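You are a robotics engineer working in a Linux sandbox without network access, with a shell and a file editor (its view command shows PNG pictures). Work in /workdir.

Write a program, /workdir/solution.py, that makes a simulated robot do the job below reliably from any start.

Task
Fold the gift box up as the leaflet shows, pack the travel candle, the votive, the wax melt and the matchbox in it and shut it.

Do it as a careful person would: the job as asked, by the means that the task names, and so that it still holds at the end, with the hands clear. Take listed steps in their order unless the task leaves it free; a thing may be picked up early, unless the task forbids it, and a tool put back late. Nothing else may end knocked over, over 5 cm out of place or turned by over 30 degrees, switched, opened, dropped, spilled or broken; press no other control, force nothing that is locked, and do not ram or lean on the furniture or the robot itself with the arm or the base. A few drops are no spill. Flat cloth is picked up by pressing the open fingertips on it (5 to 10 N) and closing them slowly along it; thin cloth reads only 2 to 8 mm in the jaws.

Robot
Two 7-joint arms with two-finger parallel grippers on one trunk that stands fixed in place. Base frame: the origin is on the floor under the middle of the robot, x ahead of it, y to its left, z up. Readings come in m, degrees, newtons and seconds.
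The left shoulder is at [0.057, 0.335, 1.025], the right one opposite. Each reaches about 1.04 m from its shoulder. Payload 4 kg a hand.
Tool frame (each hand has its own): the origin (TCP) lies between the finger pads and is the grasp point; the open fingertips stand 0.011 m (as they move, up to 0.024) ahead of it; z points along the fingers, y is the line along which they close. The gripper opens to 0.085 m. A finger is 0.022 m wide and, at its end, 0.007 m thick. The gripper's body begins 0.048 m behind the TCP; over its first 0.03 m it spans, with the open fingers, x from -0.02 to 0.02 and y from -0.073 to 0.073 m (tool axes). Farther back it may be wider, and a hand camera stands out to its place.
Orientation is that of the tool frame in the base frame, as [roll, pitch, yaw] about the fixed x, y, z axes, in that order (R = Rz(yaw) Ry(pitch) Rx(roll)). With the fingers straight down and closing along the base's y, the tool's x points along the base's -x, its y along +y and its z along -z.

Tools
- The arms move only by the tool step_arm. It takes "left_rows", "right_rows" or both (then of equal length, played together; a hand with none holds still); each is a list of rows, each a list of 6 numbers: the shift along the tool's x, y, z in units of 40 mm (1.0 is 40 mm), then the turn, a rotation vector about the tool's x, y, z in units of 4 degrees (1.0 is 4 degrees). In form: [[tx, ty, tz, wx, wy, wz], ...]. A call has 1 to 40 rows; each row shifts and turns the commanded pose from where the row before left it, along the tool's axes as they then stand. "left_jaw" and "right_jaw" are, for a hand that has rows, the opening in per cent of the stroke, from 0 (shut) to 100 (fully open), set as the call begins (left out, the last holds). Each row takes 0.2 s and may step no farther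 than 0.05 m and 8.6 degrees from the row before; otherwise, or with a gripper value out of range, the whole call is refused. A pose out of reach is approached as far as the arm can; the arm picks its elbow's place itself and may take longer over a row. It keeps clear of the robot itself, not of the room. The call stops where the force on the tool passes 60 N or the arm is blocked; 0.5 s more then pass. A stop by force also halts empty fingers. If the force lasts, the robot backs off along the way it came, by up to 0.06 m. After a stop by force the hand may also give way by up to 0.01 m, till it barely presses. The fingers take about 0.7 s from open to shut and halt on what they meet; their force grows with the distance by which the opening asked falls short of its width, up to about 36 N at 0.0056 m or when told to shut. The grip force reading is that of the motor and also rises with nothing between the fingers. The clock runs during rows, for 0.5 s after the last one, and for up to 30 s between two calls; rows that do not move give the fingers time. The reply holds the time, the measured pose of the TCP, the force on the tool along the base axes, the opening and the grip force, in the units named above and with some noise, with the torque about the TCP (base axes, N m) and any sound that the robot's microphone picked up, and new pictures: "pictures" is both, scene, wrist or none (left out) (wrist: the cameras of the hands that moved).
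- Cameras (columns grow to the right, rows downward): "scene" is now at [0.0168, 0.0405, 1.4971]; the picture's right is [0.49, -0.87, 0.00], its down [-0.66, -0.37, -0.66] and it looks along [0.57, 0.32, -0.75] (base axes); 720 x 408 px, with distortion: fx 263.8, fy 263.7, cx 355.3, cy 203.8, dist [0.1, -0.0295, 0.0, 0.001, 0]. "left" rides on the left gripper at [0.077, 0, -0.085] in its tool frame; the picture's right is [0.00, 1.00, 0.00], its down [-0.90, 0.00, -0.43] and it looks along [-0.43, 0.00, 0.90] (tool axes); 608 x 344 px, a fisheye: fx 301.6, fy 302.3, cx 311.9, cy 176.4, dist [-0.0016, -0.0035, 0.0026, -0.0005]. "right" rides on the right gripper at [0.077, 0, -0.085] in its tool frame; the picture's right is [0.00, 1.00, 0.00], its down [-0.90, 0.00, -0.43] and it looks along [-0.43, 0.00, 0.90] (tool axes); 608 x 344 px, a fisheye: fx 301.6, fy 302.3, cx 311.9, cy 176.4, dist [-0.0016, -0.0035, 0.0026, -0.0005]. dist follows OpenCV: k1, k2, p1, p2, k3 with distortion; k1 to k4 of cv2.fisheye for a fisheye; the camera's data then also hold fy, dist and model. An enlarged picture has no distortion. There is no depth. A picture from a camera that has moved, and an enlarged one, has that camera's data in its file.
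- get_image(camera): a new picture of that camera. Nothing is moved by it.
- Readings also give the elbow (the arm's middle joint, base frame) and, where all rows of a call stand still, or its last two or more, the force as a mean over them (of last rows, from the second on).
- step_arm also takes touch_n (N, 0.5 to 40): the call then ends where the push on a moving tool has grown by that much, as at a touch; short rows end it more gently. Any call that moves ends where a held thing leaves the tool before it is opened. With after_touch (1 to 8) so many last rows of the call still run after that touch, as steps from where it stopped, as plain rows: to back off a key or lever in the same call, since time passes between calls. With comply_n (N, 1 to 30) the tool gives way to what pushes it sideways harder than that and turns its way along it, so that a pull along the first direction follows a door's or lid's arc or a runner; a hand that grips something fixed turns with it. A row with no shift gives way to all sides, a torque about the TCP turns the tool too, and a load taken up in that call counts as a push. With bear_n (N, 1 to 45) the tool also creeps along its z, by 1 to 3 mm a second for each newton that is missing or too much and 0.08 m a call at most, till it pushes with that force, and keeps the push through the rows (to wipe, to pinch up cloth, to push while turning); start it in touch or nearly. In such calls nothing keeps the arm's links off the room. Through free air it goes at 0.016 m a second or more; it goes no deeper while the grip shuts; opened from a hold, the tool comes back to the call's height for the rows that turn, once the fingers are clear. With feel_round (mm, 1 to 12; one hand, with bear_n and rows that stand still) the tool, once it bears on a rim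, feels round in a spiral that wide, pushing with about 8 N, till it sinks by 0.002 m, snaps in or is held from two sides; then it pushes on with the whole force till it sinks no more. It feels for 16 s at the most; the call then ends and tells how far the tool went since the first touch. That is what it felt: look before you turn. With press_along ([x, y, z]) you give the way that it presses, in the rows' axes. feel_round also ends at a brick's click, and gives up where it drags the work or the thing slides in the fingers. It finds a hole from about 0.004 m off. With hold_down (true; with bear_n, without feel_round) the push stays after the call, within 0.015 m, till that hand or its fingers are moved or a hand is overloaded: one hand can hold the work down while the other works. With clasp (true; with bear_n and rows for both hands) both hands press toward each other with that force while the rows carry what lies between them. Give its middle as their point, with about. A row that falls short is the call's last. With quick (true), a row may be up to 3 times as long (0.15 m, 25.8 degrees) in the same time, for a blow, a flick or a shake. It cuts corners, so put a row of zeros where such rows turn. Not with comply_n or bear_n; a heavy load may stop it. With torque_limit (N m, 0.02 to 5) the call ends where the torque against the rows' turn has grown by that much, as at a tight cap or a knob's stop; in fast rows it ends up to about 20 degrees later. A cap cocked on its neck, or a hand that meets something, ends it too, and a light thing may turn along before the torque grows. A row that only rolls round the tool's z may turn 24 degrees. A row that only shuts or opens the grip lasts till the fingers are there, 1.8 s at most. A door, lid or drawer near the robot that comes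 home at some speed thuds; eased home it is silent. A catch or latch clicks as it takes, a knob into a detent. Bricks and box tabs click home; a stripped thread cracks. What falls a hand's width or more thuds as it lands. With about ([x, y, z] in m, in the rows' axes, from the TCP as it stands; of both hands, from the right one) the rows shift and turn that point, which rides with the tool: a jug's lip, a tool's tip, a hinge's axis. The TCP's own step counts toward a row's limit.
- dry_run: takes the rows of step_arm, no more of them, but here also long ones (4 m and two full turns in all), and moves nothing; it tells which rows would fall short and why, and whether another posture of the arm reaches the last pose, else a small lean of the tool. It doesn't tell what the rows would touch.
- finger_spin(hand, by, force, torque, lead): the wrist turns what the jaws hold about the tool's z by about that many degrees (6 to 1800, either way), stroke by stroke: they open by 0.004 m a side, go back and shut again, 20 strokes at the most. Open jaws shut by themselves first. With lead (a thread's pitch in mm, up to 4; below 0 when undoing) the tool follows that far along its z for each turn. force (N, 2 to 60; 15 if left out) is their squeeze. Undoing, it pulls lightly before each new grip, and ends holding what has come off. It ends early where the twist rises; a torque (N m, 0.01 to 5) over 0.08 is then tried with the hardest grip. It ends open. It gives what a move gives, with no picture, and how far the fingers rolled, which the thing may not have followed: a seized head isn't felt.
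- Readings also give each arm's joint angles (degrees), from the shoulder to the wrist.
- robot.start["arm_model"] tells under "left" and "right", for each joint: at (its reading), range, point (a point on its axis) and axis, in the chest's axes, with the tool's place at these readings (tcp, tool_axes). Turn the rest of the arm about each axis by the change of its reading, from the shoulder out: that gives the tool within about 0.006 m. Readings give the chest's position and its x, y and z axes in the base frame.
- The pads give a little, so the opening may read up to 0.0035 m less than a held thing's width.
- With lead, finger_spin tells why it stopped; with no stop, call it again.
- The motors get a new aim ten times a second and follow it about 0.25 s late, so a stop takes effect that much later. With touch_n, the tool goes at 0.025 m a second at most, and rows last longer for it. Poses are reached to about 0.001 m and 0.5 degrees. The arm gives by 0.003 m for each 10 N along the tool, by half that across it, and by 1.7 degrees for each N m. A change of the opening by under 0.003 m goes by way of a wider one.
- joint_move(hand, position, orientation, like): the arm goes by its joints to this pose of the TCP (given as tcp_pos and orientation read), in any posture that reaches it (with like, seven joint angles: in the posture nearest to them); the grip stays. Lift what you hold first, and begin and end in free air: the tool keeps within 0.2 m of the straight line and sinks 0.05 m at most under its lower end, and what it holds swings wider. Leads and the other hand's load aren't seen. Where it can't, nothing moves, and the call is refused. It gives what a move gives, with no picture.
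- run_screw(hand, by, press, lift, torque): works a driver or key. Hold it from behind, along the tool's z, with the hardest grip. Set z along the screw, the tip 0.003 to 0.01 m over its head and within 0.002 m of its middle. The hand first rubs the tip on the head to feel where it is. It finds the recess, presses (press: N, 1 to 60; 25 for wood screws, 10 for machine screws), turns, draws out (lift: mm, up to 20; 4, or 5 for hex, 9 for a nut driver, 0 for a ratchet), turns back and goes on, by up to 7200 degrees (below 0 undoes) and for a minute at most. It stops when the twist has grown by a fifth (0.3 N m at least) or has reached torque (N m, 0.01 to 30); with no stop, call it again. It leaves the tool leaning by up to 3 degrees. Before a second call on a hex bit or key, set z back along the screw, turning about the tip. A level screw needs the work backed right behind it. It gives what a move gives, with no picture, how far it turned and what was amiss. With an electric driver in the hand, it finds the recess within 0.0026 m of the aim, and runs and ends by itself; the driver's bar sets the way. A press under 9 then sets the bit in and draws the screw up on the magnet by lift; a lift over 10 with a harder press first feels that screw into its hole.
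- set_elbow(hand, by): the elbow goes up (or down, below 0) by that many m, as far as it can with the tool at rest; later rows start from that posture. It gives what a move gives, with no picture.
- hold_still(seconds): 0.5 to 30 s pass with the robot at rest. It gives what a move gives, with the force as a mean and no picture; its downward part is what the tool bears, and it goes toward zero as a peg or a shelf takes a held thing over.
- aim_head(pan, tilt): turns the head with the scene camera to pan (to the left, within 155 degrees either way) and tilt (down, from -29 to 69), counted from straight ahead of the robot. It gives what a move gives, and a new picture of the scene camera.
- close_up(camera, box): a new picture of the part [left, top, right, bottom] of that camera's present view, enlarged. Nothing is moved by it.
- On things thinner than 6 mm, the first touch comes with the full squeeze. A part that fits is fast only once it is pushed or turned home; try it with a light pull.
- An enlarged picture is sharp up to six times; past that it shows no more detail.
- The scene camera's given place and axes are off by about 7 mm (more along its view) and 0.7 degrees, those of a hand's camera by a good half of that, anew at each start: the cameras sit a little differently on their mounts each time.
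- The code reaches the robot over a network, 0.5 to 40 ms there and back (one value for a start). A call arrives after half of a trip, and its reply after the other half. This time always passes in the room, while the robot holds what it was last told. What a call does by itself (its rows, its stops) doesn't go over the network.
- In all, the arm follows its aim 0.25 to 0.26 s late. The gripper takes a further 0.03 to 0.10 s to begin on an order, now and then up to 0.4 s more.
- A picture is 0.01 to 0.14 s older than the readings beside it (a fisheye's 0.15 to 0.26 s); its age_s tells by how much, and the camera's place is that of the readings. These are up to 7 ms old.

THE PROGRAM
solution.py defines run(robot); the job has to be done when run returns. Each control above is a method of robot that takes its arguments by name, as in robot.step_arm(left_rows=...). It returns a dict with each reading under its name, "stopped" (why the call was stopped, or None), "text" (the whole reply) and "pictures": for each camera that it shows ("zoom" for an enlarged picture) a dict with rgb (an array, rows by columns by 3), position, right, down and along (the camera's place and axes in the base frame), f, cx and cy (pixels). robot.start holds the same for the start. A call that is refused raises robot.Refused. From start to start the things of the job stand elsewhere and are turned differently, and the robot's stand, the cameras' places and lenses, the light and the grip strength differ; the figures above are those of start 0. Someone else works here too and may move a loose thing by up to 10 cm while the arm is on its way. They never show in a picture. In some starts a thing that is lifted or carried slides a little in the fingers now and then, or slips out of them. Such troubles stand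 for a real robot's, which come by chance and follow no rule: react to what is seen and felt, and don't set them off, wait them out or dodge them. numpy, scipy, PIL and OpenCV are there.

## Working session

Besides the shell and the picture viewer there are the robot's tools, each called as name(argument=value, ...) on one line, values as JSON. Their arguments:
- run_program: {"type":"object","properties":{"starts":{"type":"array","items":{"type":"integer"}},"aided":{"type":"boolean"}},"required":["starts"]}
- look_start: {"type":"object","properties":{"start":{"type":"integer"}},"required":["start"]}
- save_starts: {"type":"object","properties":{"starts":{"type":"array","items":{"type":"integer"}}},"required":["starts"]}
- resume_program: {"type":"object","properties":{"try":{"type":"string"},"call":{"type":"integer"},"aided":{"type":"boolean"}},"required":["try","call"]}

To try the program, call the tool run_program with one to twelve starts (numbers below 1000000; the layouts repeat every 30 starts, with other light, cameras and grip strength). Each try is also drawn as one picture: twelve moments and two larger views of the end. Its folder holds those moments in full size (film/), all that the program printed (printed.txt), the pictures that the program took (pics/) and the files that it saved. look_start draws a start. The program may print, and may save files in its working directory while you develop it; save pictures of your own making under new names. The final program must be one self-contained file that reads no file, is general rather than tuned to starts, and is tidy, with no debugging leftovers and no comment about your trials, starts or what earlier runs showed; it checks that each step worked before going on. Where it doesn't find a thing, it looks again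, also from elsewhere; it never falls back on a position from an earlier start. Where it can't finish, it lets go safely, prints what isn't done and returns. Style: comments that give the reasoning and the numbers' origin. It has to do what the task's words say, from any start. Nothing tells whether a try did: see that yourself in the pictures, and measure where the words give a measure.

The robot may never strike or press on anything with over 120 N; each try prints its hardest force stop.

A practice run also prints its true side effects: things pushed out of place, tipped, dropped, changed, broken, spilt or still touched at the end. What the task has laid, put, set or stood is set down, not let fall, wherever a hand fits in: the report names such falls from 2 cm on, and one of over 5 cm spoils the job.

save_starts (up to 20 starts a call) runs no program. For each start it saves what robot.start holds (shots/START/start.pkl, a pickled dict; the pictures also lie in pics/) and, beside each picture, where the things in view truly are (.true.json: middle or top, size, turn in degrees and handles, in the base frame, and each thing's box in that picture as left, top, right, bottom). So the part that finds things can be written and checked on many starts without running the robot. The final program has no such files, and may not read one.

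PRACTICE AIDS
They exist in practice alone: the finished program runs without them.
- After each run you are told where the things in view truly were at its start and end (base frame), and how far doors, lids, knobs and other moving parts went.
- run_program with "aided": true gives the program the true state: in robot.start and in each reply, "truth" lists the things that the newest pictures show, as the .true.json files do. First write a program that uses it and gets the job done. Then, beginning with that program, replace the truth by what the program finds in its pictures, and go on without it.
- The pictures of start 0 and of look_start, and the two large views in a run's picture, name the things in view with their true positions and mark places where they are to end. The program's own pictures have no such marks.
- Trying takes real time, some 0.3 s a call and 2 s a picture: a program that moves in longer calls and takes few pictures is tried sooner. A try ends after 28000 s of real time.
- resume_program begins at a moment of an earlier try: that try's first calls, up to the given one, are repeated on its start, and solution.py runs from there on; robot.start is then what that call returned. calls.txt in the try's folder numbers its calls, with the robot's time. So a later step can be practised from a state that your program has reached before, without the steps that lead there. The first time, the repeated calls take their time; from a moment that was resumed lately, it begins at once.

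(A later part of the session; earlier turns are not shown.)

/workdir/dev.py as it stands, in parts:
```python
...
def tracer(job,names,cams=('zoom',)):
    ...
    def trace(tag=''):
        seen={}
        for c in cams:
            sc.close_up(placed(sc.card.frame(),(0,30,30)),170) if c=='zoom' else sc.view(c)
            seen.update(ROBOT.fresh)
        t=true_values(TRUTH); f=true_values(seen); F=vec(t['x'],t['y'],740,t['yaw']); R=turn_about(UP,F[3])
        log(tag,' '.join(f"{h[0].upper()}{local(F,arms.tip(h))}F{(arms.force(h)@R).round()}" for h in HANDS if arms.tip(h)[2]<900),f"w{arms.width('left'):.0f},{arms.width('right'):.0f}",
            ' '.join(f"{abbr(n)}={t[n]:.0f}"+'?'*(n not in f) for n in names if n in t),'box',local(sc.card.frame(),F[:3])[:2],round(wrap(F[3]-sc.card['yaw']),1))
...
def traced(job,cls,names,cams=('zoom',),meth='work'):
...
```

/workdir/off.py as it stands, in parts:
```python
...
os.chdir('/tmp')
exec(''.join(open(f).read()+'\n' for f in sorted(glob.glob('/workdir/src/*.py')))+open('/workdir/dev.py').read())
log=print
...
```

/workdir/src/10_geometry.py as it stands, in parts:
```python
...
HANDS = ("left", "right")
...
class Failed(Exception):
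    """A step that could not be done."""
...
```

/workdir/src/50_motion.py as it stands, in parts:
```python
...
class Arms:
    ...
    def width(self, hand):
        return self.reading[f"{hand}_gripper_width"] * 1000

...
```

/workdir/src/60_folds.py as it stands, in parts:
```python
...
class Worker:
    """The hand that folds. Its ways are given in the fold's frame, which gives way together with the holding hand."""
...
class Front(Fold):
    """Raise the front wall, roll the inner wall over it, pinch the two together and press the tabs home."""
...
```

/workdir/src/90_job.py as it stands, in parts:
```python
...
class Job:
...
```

```bash
cd /workdir; sed -n '203,222p' runs/070_start61/calls.txt | cut -c1-260; ls runs/070_start61/film; for s in 61 63 66 67 75; do ls runs/070_start$s/ck*; done | tr '\n' ' '
```

```text
203 331.3 s get_image
204 332.7 s step_arm
205 334.3 s step_arm
206 336.0 s step_arm
207 337.9 s step_arm
208 341.3 s step_arm
209 343.0 s step_arm
210 347.7 s step_arm
211 350.8 s step_arm
212 353.5 s step_arm
213 354.9 s step_arm
214 356.0 s step_arm
215 357.9 s step_arm
216 359.6 s step_arm
217 361.1 s step_arm
218 362.4 s step_arm
219 363.2 s step_arm
220 363.2 s get_image
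221 363.3 s get_image
222 363.4 s close_up
00_0s.png
01_28s.png
02_54s.png
03_74s.png
04_100s.png
05_132s.png
06_167s.png
07_210s.png
08_260s.png
09_323s.png
10_401s.png
11_492s.png
runs/070_start61/ck_01_23.bin runs/070_start61/ck_02_35.bin runs/070_start61/ck_03_71.bin runs/070_start61/ck_04_107.bin runs/070_start61/ck_05_138.bin runs/070_start61/ck_06_169.bin runs/070_start61/ck_99_293.bin runs/070_start63/ck_01_22.bin runs/070_start63/ck_02_34.bin runs/070_start63/ck_03_56.bin runs/070_start63/ck_04_83.bin runs/070_start63/ck_05_112.bin runs/070_start63/ck_06_154.bin runs/070_start63/ck_99_300.bin runs/070_start66/ck_01_20.bin runs/070_start66/ck_02_44.bin runs/070_start66/ck_03_66.bin runs/070_start66/ck_04_90.bin runs/070_start66/ck_05_121.bin runs/070_start66/ck_06_152.bin runs/070_start66/ck_99_256.bin runs/070_start67/ck_01_21.bin runs/070_start67/ck_02_32.bin runs/070_start67/ck_03_55.bin runs/070_start67/ck_04_92.bin runs/070_start67/ck_05_172.bin runs/070_start67/ck_06_201.bin runs/070_start67/ck_99_298.bin runs/070_start75/ck_01_21.bin runs/070_start75/ck_02_45.bin runs/070_start75/ck_03_68.bin runs/070_start75/ck_04_105.bin runs/070_start75/ck_05_160.bin runs/070_start75/ck_06_191.bin runs/070_start75/ck_99_311.bin 
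```

```bash
cd /workdir; cat x1.py; cat x3.py; cat mont.py
```

```text
def EXPERIMENT(job):
    r=ROBOT; arms=job.arms
    def jm(hand,pose,flip):
        tcp,axes=tool_pose(pose[None],85); J=joint_angles(hand,tcp,axes)[0][0]; J[0]*=-1
        if flip: J[4]=wrap(J[4]+180); J[5]*=-1; J[6]=wrap(J[6]+180)
        t=r.time
        try:
            arms.reading=r.joint_move(hand=hand,position=(tcp[0]/1000).tolist(),orientation=Rotation.from_matrix(axes[0]).as_euler('xyz',degrees=True).tolist(),like=J.tolist())
            log(flip,J,'->',vec(*arms.reading[f'{hand}_joint angles']),r.time-t,arms.reading['stopped'],arms.reading['text'][:200].replace('\n','|'))
        except r.Refused as e: log(flip,J,'refused',str(e)[:300])
    for pose in (stance((480,-300,1040),60),stance((480,-250,1040),90,30,-160),stance((550,-200,1040),-60,32,-60)):
        jm('right',pose,True); jm('right',pose,False)
_init=Job.__init__
def __init__(job,robot):
    _init(job,robot)
    for c in (Back,LayBack,Crease): traced(job,c,['base','back','lid','flap','left wing','right wing'])
    traced(job,Shut,['base','back','lid','flap','left wing','right wing','left back ear','right back ear','left side'])
Job.__init__=__init__
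import sys,glob,os
from PIL import Image, ImageDraw
# usage: mont.py run pattern cols width [first last]
run=max(glob.glob('/workdir/runs/*'),key=os.path.getmtime) if sys.argv[1]=='l' else sorted(glob.glob('/workdir/runs/*_start'+sys.argv[1]))[-1]
pats=sys.argv[2].split(','); cols=int(sys.argv[3]); w=int(sys.argv[4])
fs=sorted(f for p in pats for f in glob.glob(run+'/pics/*'+p+'.png') if not os.path.basename(f).startswith('000'))
if len(sys.argv)>5:
    fs=[f for f in fs if int(sys.argv[5])<=int(os.path.basename(f).split('_')[0])<=int(sys.argv[6])]
h=int(w*0.57); W=Image.new('RGB',(w*cols,h*((len(fs)+cols-1)//cols)))
for i,f in enumerate(fs):
    m=Image.open(f).convert('RGB'); m.thumbnail((w,h),Image.LANCZOS) if m.width>w else None
    if m.width<w*0.9 and m.height<h*0.9: k=min(w/m.width,h/m.height); m=m.resize((int(m.width*k),int(m.height*k)),Image.LANCZOS)
    ImageDraw.Draw(m).text((4,4),os.path.basename(f)[:-4],fill='yellow'); W.paste(m,(w*(i%cols),h*(i//cols)))
W.save('/workdir/pics/m.png'); print(run,len(fs))
```

```bash
cd /workdir; cat > x3.py <<'EOF'
_init=Job.__init__
def __init__(job,robot):
    _init(job,robot)
    traced(job,Front,['base','front','top','inner','left side','right side','left front ear','right front ear'],('zoom','left','right'))
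    go=Worker.go
    def split(self,way,opening=None,**o):
        if len(way)==len(Front.roll) and o.get('step')==8:
            for part in (way[:3],way[3:5],way[5:7],way[7:9]): go(self,part,opening,**o)
            way=way[9:]
        return go(self,way,opening,**o)
    Worker.go=split
    done=Front.done
    def once(self,card):
        if not done(self,card): raise Failed('one try only')
        return True
    Front.done=once
Job.__init__=__init__
EOF
python3 - <<'EOF'
import re
s=open('/workdir/dev.py').read()
s=s.replace('''f"w{arms.width('left'):.0f},{arms.width('right'):.0f}",''','''f"w{arms.width('left'):.1f},{arms.width('right'):.1f} g{max(arms.reading[h+'_gripper_force'] for h in HANDS if arms.width(h)>=max(map(arms.width,HANDS))):.0f}",''')
open('/workdir/dev.py','w').write(s)
EOF
./B until=7 exp=x3.py
```

```text
(no output)
```

run_program(starts=[61,63,66,67,75,64], aided=true)

```text
start 61: the program ran to its end; ended at 402 s after 324 calls; force stops 0; side effects: none; picture: runs/071_start61/film.png
truly, at the start (base frame, m): gift box middle [0.456, -0.012, 0.741], turned -96.0 degrees; travel candle middle [0.413, 0.299, 0.753], turned 32.0 degrees; gift box inside top [0.457, -0.013, 0.743], turned -96.0 degrees; votive middle [0.376, -0.165, 0.754], turned -50.0 degrees; wax melt middle [0.503, 0.171, 0.749], turned 31.0 degrees; matchbox middle [0.425, -0.25, 0.748], turned -29.0 degrees; gift box right back ear middle [0.526, -0.11, 0.741], turned to 0.0 degrees (shut 90.0, open 0.0); gift box left side middle [0.466, 0.076, 0.741], turned to 0.0 degrees (shut 90.0, open 0.0); gift box right side middle [0.446, -0.101, 0.741], turned to 0.0 degrees (shut 90.0, open 0.0); gift box left front ear middle [0.384, 0.085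, 0.741], turned to 0.0 degrees (shut 90.0, open 0.0); gift box left back ear middle [0.546, 0.067, 0.741], turned to 0.0 degrees (shut 90.0, open 0.0); gift box right lid wing middle [0.606, -0.109, 0.741], turned to 0.0 degrees (shut 90.0, open 0.0); heart note shelf middle [0.528, -0.393, 0.748], turned 0.0 degrees; gift box right front ear middle [0.364, -0.091, 0.741], turned to 0.0 degrees (shut 90.0, open 0.0); gift box back wall middle [0.537, -0.021, 0.741], turned to -0.0 degrees (shut 90.0, open 0.0); gift box left lid wing middle [0.624, 0.049, 0.741], turned to 0.0 degrees (shut 90.0, open 0.0)
truly, at the end (base frame, m): gift box middle [0.482, 0.051, 0.741], turned -165.0 degrees; travel candle middle [0.413, 0.299, 0.753], turned 32.0 degrees; gift box inside top [0.483, 0.049, 0.743], turned -165.0 degrees; votive middle [0.365, -0.177, 0.754], turned -50.0 degrees; wax melt middle [0.561, 0.23, 0.749], turned 32.0 degrees; matchbox middle [0.425, -0.25, 0.748], turned -29.0 degrees; gift box wall top middle [0.466, 0.11, 0.776], turned to 92.6 degrees (shut 90.0, open 0.0); gift box front wall middle [0.466, 0.113, 0.759], turned to 89.1 degrees (shut 90.0, open 0.0); gift box inner wall middle [0.467, 0.106, 0.759], turned to 86.2 degrees (shut 90.0, open 0.0); gift box right side middle [0.413, 0.032, 0.759], turned to 89.6 degrees (shut 90.0, open 0.0); gift box left side middle [0.551, 0.069, 0.759], turned to 89.6 degrees (shut 90.0, open 0.0); gift box right back ear middle [0.448, -0.021, 0.759], turned to 90.7 degrees (shut 90.0, open 0.0); gift box left back ear middle [0.547, 0.006, 0.759], turned to 91.0 degrees (shut 90.0, open 0.0); gift box back wall middle [0.503, -0.028, 0.741], turned to -0.0 degrees (shut 90.0, open 0.0); gift box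 right lid wing middle [0.446, -0.125, 0.742], turned to 0.0 degrees (shut 90.0, open 0.0); gift box lid middle [0.523, -0.102, 0.742], turned to 0.0 degrees (shut 90.0, open 0.0)
truly, parts that move: gift box right back ear turns from 90 (shut) to 0 (open) degrees: 0 at the start, -78.9 to 172 on the way, 90.7 at the end; gift box left side turns from 90 (shut) to 0 (open) degrees: 0 at the start, 0 to 161.7 on the way, 89.6 at the end; gift box right side turns from 90 (shut) to 0 (open) degrees: 0 at the start, 0 to 161.8 on the way, 89.6 at the end; gift box left front ear turns from 90 (shut) to 0 (open) degrees: 0 at the start, -78.9 to 172 on the way, 89.4 at the end; gift box left back ear turns from 90 (shut) to 0 (open) degrees: 0 at the start, -78.9 to 172 on the way, 91 at the end; gift box right lid wing turns from 90 (shut) to 0 (open) degrees: 0 at the start, 0 to 0 on the way, 0 at the end; gift box right front ear turns from 90 (shut) to 0 (open) degrees: 0 at the start, -78.9 to 172 on the way, 89.4 at the end; gift box back wall turns from 90 (shut) to 0 (open) degrees: -0 at the start, -0.2 to 0.4 on the way, -0 at the end

start 63: the program ran to its end; ended at 326 s after 248 calls; force stops 0; side effects: none; picture: runs/071_start63/film.png
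truly, at the start (base frame, m): gift box middle [0.428, -0.037, 0.741], turned -131.0 degrees; travel candle middle [0.375, 0.298, 0.753], turned 21.0 degrees; gift box inside top [0.429, -0.038, 0.743], turned -131.0 degrees; votive middle [0.46, -0.267, 0.754], turned -161.0 degrees; wax melt middle [0.649, 0.072, 0.749], turned 4.0 degrees; matchbox middle [0.614, -0.29, 0.748], turned -97.0 degrees; gift box left front ear middle [0.423, 0.084, 0.741], turned to 0.0 degrees (shut 90.0, open 0.0); gift box left side middle [0.486, 0.03, 0.741], turned to 0.0 degrees (shut 90.0, open 0.0); heart note shelf middle [0.528, -0.393, 0.748], turned 0.0 degrees; gift box right lid wing middle [0.498, -0.202, 0.741], turned to 0.0 degrees (shut 90.0, open 0.0); gift box right back ear middle [0.431, -0.157, 0.741], turned to 0.0 degrees (shut 90.0, open 0.0); gift box left back ear middle [0.547, -0.023, 0.741], turned to 0.0 degrees (shut 90.0, open 0.0); gift box front wall middle [0.365, 0.016, 0.741], turned to -0.0 degrees (shut 90.0, open 0.0); gift box wall top middle [0.35, 0.03, 0.741], turned to 0.0 degrees (shut 90.0, open 0.0); gift box inner wall middle [0.334, 0.043, 0.741], turned to 0.0 degrees (shut 90.0, open 0.0); base note shelf middle [0.528, -0.469, 0.748], turned 0.0 degrees
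truly, at the end (base frame, m): gift box middle [0.473, 0.05, 0.742], turned -165.0 degrees; travel candle middle [0.375, 0.298, 0.753], turned 21.0 degrees; gift box inside top [0.473, 0.049, 0.743], turned -165.0 degrees; votive middle [0.46, -0.267, 0.754], turned -161.0 degrees; wax melt middle [0.649, 0.072, 0.749], turned 4.0 degrees; matchbox middle [0.614, -0.29, 0.748], turned -97.0 degrees; gift box inner wall middle [0.454, 0.119, 0.787], turned to 29.2 degrees (shut 90.0, open 0.0); gift box wall top middle [0.451, 0.132, 0.772], turned to 56.6 degrees (shut 90.0, open 0.0); gift box right back ear middle [0.437, -0.021, 0.761], turned to 92.9 degrees (shut 90.0, open 0.0); gift box left front ear middle [0.507, 0.122, 0.761], turned to 90.7 degrees (shut 90.0, open 0.0); gift box front wall middle [0.453, 0.123, 0.755], turned to 51.8 degrees (shut 90.0, open 0.0); gift box right side middle [0.402, 0.031, 0.759], turned to 84.6 degrees (shut 90.0, open 0.0); gift box left back ear middle [0.54, 0.006, 0.76], turned to 91.2 degrees (shut 90.0, open 0.0); gift box left side middle [0.543, 0.069, 0.759], turned to 84.9 degrees (shut 90.0, open 0.0); gift box back wall middle [0.494, -0.029, 0.742], turned to 0.0 degrees (shut 90.0, open 0.0); gift box right front ear middle [0.407, 0.095, 0.761], turned to 90.9 degrees (shut 90.0, open 0.0)
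truly, parts that move: gift box left front ear turns from 90 (shut) to 0 (open) degrees: 0 at the start, -78.8 to 172 on the way, 90.7 at the end; gift box left side turns from 90 (shut) to 0 (open) degrees: 0 at the start, 0 to 161.5 on the way, 84.9 at the end; gift box right lid wing turns from 90 (shut) to 0 (open) degrees: 0 at the start, 0 to 0 on the way, 0 at the end; gift box right back ear turns from 90 (shut) to 0 (open) degrees: 0 at the start, -78.9 to 172 on the way, 92.9 at the end; gift box left back ear turns from 90 (shut) to 0 (open) degrees: 0 at the start, -78.9 to 172 on the way, 91.2 at the end; gift box front wall turns from 90 (shut) to 0 (open) degrees: -0 at the start, -0.2 to 91.5 on the way, 51.8 at the end; gift box wall top turns from 90 (shut) to 0 (open) degrees: 0 at the start, 0 to 97.2 on the way, 56.6 at the end; gift box inner wall turns from 90 (shut) to 0 (open) degrees: 0 at the start, 0 to 58.3 on the way, 29.2 at the end

start 66: the program ran to its end; ended at 338 s after 260 calls; force stops 0; side effects: none; picture: runs/071_start66/film.png
truly, at the start (base frame, m): gift box middle [0.545, 0.231, 0.741], turned 154.0 degrees; travel candle middle [0.359, 0.25, 0.753], turned 127.0 degrees; gift box inside top [0.544, 0.229, 0.743], turned 154.0 degrees; votive middle [0.624, -0.061, 0.754], turned -67.0 degrees; wax melt middle [0.39, 0.173, 0.749], turned 44.0 degrees; matchbox middle [0.815, -0.077, 0.748], turned -156.0 degrees; gift box right front ear middle [0.502, 0.343, 0.741], turned to 0.0 degrees (shut 90.0, open 0.0); gift box wall top middle [0.591, 0.323, 0.741], turned to 0.0 degrees (shut 90.0, open 0.0); gift box inner wall middle [0.6, 0.341, 0.741], turned to 0.0 degrees (shut 90.0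, open 0.0); gift box front wall middle [0.581, 0.304, 0.741], turned to -0.0 degrees (shut 90.0, open 0.0); gift box right side middle [0.465, 0.27, 0.741], turned to 0.0 degrees (shut 90.0, open 0.0); gift box right back ear middle [0.43, 0.197, 0.741], turned to 0.0 degrees (shut 90.0, open 0.0); gift box left front ear middle [0.661, 0.265, 0.741], turned to 0.0 degrees (shut 90.0, open 0.0); gift box back wall middle [0.509, 0.157, 0.741], turned to -0.0 degrees (shut 90.0, open 0.0); gift box left side middle [0.625, 0.191, 0.741], turned to 0.0 degrees (shut 90.0, open 0.0); leaflet middle [0.816, 0.386, 0.873], turned -50.0 degrees
truly, at the end (base frame, m): gift box middle [0.523, 0.206, 0.742], turned 153.0 degrees; travel candle middle [0.501, 0.437, 0.753], turned 126.0 degrees; gift box inside top [0.522, 0.205, 0.743], turned 153.0 degrees; votive middle [0.624, -0.061, 0.754], turned -67.0 degrees; wax melt middle [0.429, 0.38, 0.749], turned 45.0 degrees; matchbox middle [0.815, -0.077, 0.748], turned -156.0 degrees; gift box inner wall middle [0.559, 0.275, 0.79], turned to 41.2 degrees (shut 90.0, open 0.0); gift box wall top middle [0.563, 0.283, 0.772], turned to 29.2 degrees (shut 90.0, open 0.0); gift box left front ear middle [0.597, 0.236, 0.761], turned to 90.7 degrees (shut 90.0, open 0.0); gift box right back ear middle [0.447, 0.177, 0.761], turned to 90.1 degrees (shut 90.0, open 0.0); gift box front wall middle [0.557, 0.273, 0.755], turned to 51.2 degrees (shut 90.0, open 0.0); gift box right side middle [0.457, 0.24, 0.759], turned to 82.2 degrees (shut 90.0, open 0.0); gift box left back ear middle [0.542, 0.128, 0.761], turned to 91.2 degrees (shut 90.0, open 0.0); gift box right front ear middle [0.504, 0.284, 0.762], turned to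 90.5 degrees (shut 90.0, open 0.0); gift box left side middle [0.588, 0.172, 0.759], turned to 84.2 degrees (shut 90.0, open 0.0); gift box back wall middle [0.485, 0.134, 0.742], turned to 0.0 degrees (shut 90.0, open 0.0)
truly, parts that move: gift box right front ear turns from 90 (shut) to 0 (open) degrees: 0 at the start, -78.8 to 172 on the way, 90.5 at the end; gift box wall top turns from 90 (shut) to 0 (open) degrees: 0 at the start, 0 to 71.4 on the way, 29.2 at the end; gift box inner wall turns from 90 (shut) to 0 (open) degrees: 0 at the start, 0 to 100.9 on the way, 41.2 at the end; gift box front wall turns from 90 (shut) to 0 (open) degrees: -0 at the start, -0 to 91.8 on the way, 51.2 at the end; gift box right side turns from 90 (shut) to 0 (open) degrees: 0 at the start, 0 to 161.8 on the way, 82.2 at the end; gift box right back ear turns from 90 (shut) to 0 (open) degrees: 0 at the start, -78.9 to 172 on the way, 90.1 at the end; gift box left front ear turns from 90 (shut) to 0 (open) degrees: 0 at the start, -78.9 to 172 on the way, 90.7 at the end; gift box back wall turns from 90 (shut) to 0 (open) degrees: -0 at the start, -0 to 0.4 on the way, 0 at the end

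start 67: the program ran to its end; ended at 396 s after 291 calls; force stops 0; side effects: none; picture: runs/071_start67/film.png
truly, at the start (base frame, m): gift box middle [0.468, -0.328, 0.741], turned -123.0 degrees; travel candle middle [0.459, -0.05, 0.753], turned 59.0 degrees; gift box inside top [0.469, -0.329, 0.743], turned -123.0 degrees; votive middle [0.45, -0.491, 0.754], turned 63.0 degrees; wax melt middle [0.524, -0.175, 0.749], turned 116.0 degrees; matchbox middle [0.505, -0.639, 0.748], turned -107.0 degrees; gift box right side middle [0.419, -0.403, 0.741], turned to 0.0 degrees (shut 90.0, open 0.0); gift box right back ear middle [0.487, -0.447, 0.741], turned to 0.0 degrees (shut 90.0, open 0.0); gift box right front ear middle [0.351, -0.358, 0.741], turned to 0.0 degrees (shut 90.0, open 0.0); gift box right lid wing middle [0.558, -0.483, 0.741], turned to 0.0 degrees (shut 90.0, open 0.0); gift box back wall middle [0.536, -0.373, 0.741], turned to -0.0 degrees (shut 90.0, open 0.0); gift box left front ear middle [0.448, -0.209, 0.741], turned to 0.0 degrees (shut 90.0, open 0.0); gift box front wall middle [0.399, -0.284, 0.741], turned to -0.0 degrees (shut 90.0, open 0.0); gift box wall top middle [0.382, -0.272, 0.741], turned to 0.0 degrees (shut 90.0, open 0.0); gift box inner wall middle [0.365, -0.261, 0.741], turned to 0.0 degrees (shut 90.0, open 0.0); gift box lid middle [0.6, -0.415, 0.741], turned to -0.0 degrees (shut 90.0, open 0.0)
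truly, at the end (base frame, m): gift box middle [0.398, -0.1, 0.741], turned -165.0 degrees; travel candle middle [0.577, -0.042, 0.753], turned 60.0 degrees; gift box inside top [0.398, -0.101, 0.743], turned -165.0 degrees; votive middle [0.45, -0.491, 0.754], turned 63.0 degrees; wax melt middle [0.59, -0.158, 0.749], turned 120.0 degrees; matchbox middle [0.505, -0.639, 0.748], turned -107.0 degrees; gift box inner wall middle [0.38, -0.034, 0.782], turned to 51.3 degrees (shut 90.0, open 0.0); gift box wall top middle [0.376, -0.018, 0.772], turned to 54.5 degrees (shut 90.0, open 0.0); gift box left front ear middle [0.432, -0.027, 0.761], turned to 87.0 degrees (shut 90.0, open 0.0); gift box right back ear middle [0.362, -0.171, 0.76], turned to 93.2 degrees (shut 90.0, open 0.0); gift box front wall middle [0.378, -0.027, 0.755], turned to 51.1 degrees (shut 90.0, open 0.0); gift box left back ear middle [0.465, -0.144, 0.761], turned to 91.3 degrees (shut 90.0, open 0.0); gift box right side middle [0.328, -0.119, 0.759], turned to 86.0 degrees (shut 90.0, open 0.0); gift box back wall middle [0.419, -0.179, 0.742], turned to 0.2 degrees (shut 90.0, open 0.0); gift box right front ear middle [0.332, -0.053, 0.76], turned to 87.3 degrees (shut 90.0, open 0.0); gift box left side middle [0.469, -0.081, 0.759], turned to 84.4 degrees (shut 90.0, open 0.0)
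truly, parts that move: gift box right side turns from 90 (shut) to 0 (open) degrees: 0 at the start, 0 to 161.9 on the way, 86 at the end; gift box right back ear turns from 90 (shut) to 0 (open) degrees: 0 at the start, -78.9 to 172 on the way, 93.2 at the end; gift box right front ear turns from 90 (shut) to 0 (open) degrees: 0 at the start, -78.9 to 172 on the way, 87.3 at the end; gift box right lid wing turns from 90 (shut) to 0 (open) degrees: 0 at the start, 0 to 0.3 on the way, 0.3 at the end; gift box back wall turns from 90 (shut) to 0 (open) degrees: -0 at the start, -0.2 to 0.7 on the way, 0.2 at the end; gift box left front ear turns from 90 (shut) to 0 (open) degrees: 0 at the start, -78.9 to 172 on the way, 87 at the end; gift box front wall turns from 90 (shut) to 0 (open) degrees: -0 at the start, -0.1 to 90.9 on the way, 51.1 at the end; gift box wall top turns from 90 (shut) to 0 (open) degrees: 0 at the start, 0 to 98.1 on the way, 54.5 at the end

start 75: the program ran to its end; ended at 481 s after 304 calls; force stops 0; side effects: none; picture: runs/071_start75/film.png
truly, at the start (base frame, m): gift box middle [0.452, -0.317, 0.741], turned 89.0 degrees; travel candle middle [0.42, -0.503, 0.753], turned 100.0 degrees; gift box inside top [0.45, -0.317, 0.743], turned 89.0 degrees; votive middle [0.583, -0.587, 0.754], turned -131.0 degrees; wax melt middle [0.412, -0.145, 0.749], turned -58.0 degrees; matchbox middle [0.339, -0.566, 0.748], turned 13.0 degrees; gift box left front ear middle [0.532, -0.408, 0.741], turned to 0.0 degrees (shut 90.0, open 0.0); gift box left side middle [0.45, -0.407, 0.741], turned to 0.0 degrees (shut 90.0, open 0.0); gift box left back ear middle [0.369, -0.404, 0.741], turned to 0.0 degrees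 (shut 90.0, open 0.0); gift box front wall middle [0.534, -0.319, 0.741], turned to -0.0 degrees (shut 90.0, open 0.0); gift box wall top middle [0.555, -0.32, 0.741], turned to -0.0 degrees (shut 90.0, open 0.0); gift box inner wall middle [0.575, -0.32, 0.741], turned to -0.0 degrees (shut 90.0, open 0.0); heart note shelf middle [0.478, -0.793, 0.748], turned 0.0 degrees; gift box right back ear middle [0.373, -0.227, 0.741], turned to 0.0 degrees (shut 90.0, open 0.0); leaflet middle [0.829, -0.444, 0.873], turned -90.0 degrees; gift box right side middle [0.454, -0.228, 0.741], turned to 0.0 degrees (shut 90.0, open 0.0)
truly, at the end (base frame, m): gift box middle [0.394, -0.174, 0.741], turned 179.0 degrees; travel candle middle [0.424, -0.52, 0.753], turned 100.0 degrees; gift box inside top [0.394, -0.175, 0.743], turned 179.0 degrees; votive middle [0.583, -0.587, 0.754], turned -131.0 degrees; wax melt middle [0.634, -0.124, 0.749], turned -57.0 degrees; matchbox middle [0.339, -0.566, 0.748], turned 13.0 degrees; gift box inner wall middle [0.395, -0.102, 0.788], turned to 24.5 degrees (shut 90.0, open 0.0); gift box wall top middle [0.396, -0.089, 0.772], turned to 56.8 degrees (shut 90.0, open 0.0); gift box left front ear middle [0.447, -0.114, 0.76], turned to 88.8 degrees (shut 90.0, open 0.0); gift box left back ear middle [0.445, -0.235, 0.76], turned to 92.7 degrees (shut 90.0, open 0.0); gift box front wall middle [0.395, -0.099, 0.755], turned to 52.0 degrees (shut 90.0, open 0.0); gift box right back ear middle [0.34, -0.233, 0.76], turned to 91.6 degrees (shut 90.0, open 0.0); gift box left side middle [0.467, -0.175, 0.759], turned to 85.7 degrees (shut 90.0, open 0.0); gift box back wall middle [0.392, -0.256, 0.742], turned to 0.1 degrees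 (shut 90.0, open 0.0); gift box right front ear middle [0.343, -0.111, 0.76], turned to 88.7 degrees (shut 90.0, open 0.0); gift box right side middle [0.321, -0.172, 0.759], turned to 85.5 degrees (shut 90.0, open 0.0)
truly, parts that move: gift box left front ear turns from 90 (shut) to 0 (open) degrees: 0 at the start, -78.9 to 172.1 on the way, 88.8 at the end; gift box left side turns from 90 (shut) to 0 (open) degrees: 0 at the start, 0 to 161.8 on the way, 85.7 at the end; gift box left back ear turns from 90 (shut) to 0 (open) degrees: 0 at the start, -78.9 to 172.1 on the way, 92.7 at the end; gift box front wall turns from 90 (shut) to 0 (open) degrees: -0 at the start, -0 to 91.5 on the way, 52 at the end; gift box wall top turns from 90 (shut) to 0 (open) degrees: -0 at the start, -0 to 97.5 on the way, 56.8 at the end; gift box inner wall turns from 90 (shut) to 0 (open) degrees: -0 at the start, -0 to 47.2 on the way, 24.5 at the end; gift box right back ear turns from 90 (shut) to 0 (open) degrees: 0 at the start, -78.8 to 172.1 on the way, 91.6 at the end; gift box right side turns from 90 (shut) to 0 (open) degrees: 0 at the start, 0 to 161.5 on the way, 85.5 at the end

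start 64: the program ran to its end; ended at 413 s after 330 calls; force stops 0; side effects: none; picture: runs/071_start64/film.png
truly, at the start (base frame, m): gift box middle [0.598, -0.028, 0.741], turned -53.0 degrees; travel candle middle [0.436, 0.022, 0.753], turned 23.0 degrees; gift box inside top [0.599, -0.027, 0.743], turned -53.0 degrees; votive middle [0.841, -0.044, 0.754], turned -85.0 degrees; wax melt middle [0.545, 0.292, 0.749], turned 164.0 degrees; matchbox middle [0.799, -0.257, 0.748], turned -19.0 degrees; gift box left back ear middle [0.61, 0.092, 0.741], turned to 0.0 degrees (shut 90.0, open 0.0); gift box left side middle [0.545, 0.044, 0.741], turned to 0.0 degrees (shut 90.0, open 0.0); gift box right front ear middle [0.586, -0.148, 0.741], turned to 0.0 degrees (shut 90.0, open 0.0); gift box inner wall middle [0.499, -0.102, 0.741], turned to 0.0 degrees (shut 90.0, open 0.0); gift box wall top middle [0.516, -0.089, 0.741], turned to 0.0 degrees (shut 90.0, open 0.0); gift box front wall middle [0.533, -0.077, 0.741], turned to -0.0 degrees (shut 90.0, open 0.0); gift box left lid wing middle [0.679, 0.132, 0.741], turned to 0.0 degrees (shut 90.0, open 0.0); gift box left front ear middle [0.479, -0.006, 0.741], turned to 0.0 degrees (shut 90.0, open 0.0); gift box right side middle [0.652, -0.099, 0.741], turned to 0.0 degrees (shut 90.0, open 0.0); gift box back wall middle [0.664, 0.021, 0.741], turned to -0.0 degrees (shut 90.0, open 0.0)
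truly, at the end (base frame, m): gift box middle [0.498, 0.148, 0.741], turned -165.0 degrees; travel candle middle [0.559, 0.349, 0.753], turned 23.0 degrees; gift box inside top [0.498, 0.147, 0.743], turned -165.0 degrees; votive middle [0.841, -0.044, 0.754], turned -85.0 degrees; wax melt middle [0.632, 0.289, 0.749], turned 162.0 degrees; matchbox middle [0.799, -0.257, 0.748], turned -19.0 degrees; gift box wall top middle [0.482, 0.207, 0.776], turned to 91.6 degrees (shut 90.0, open 0.0); gift box front wall middle [0.481, 0.211, 0.759], turned to 89.1 degrees (shut 90.0, open 0.0); gift box inner wall middle [0.483, 0.204, 0.759], turned to 87.2 degrees (shut 90.0, open 0.0); gift box right side middle [0.429, 0.13, 0.759], turned to 89.4 degrees (shut 90.0, open 0.0); gift box left side middle [0.567, 0.167, 0.759], turned to 89.4 degrees (shut 90.0, open 0.0); gift box right back ear middle [0.464, 0.077, 0.759], turned to 91.0 degrees (shut 90.0, open 0.0); gift box left back ear middle [0.563, 0.104, 0.759], turned to 91.0 degrees (shut 90.0, open 0.0); gift box back wall middle [0.519, 0.07, 0.742], turned to 0.0 degrees (shut 90.0, open 0.0); gift box right lid wing middle [0.463, -0.027, 0.742], turned to 0.0 degrees (shut 90.0, open 0.0); gift box lid middle [0.539, -0.004, 0.742], turned to 0.0 degrees (shut 90.0, open 0.0)
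truly, parts that move: gift box left back ear turns from 90 (shut) to 0 (open) degrees: 0 at the start, -78.9 to 172.1 on the way, 91 at the end; gift box left side turns from 90 (shut) to 0 (open) degrees: 0 at the start, 0 to 161.6 on the way, 89.4 at the end; gift box right front ear turns from 90 (shut) to 0 (open) degrees: 0 at the start, -78.9 to 172.1 on the way, 89.4 at the end; gift box inner wall turns from 90 (shut) to 0 (open) degrees: 0 at the start, 0 to 109 on the way, 87.2 at the end; gift box wall top turns from 90 (shut) to 0 (open) degrees: 0 at the start, 0 to 97.6 on the way, 91.6 at the end; gift box front wall turns from 90 (shut) to 0 (open) degrees: -0 at the start, -0.2 to 91.3 on the way, 89.1 at the end; gift box left lid wing turns from 90 (shut) to 0 (open) degrees: 0 at the start, 0 to 0 on the way, -0 at the end; gift box left front ear turns from 90 (shut) to 0 (open) degrees: 0 at the start, -78.9 to 172 on the way, 89.4 at the end
```

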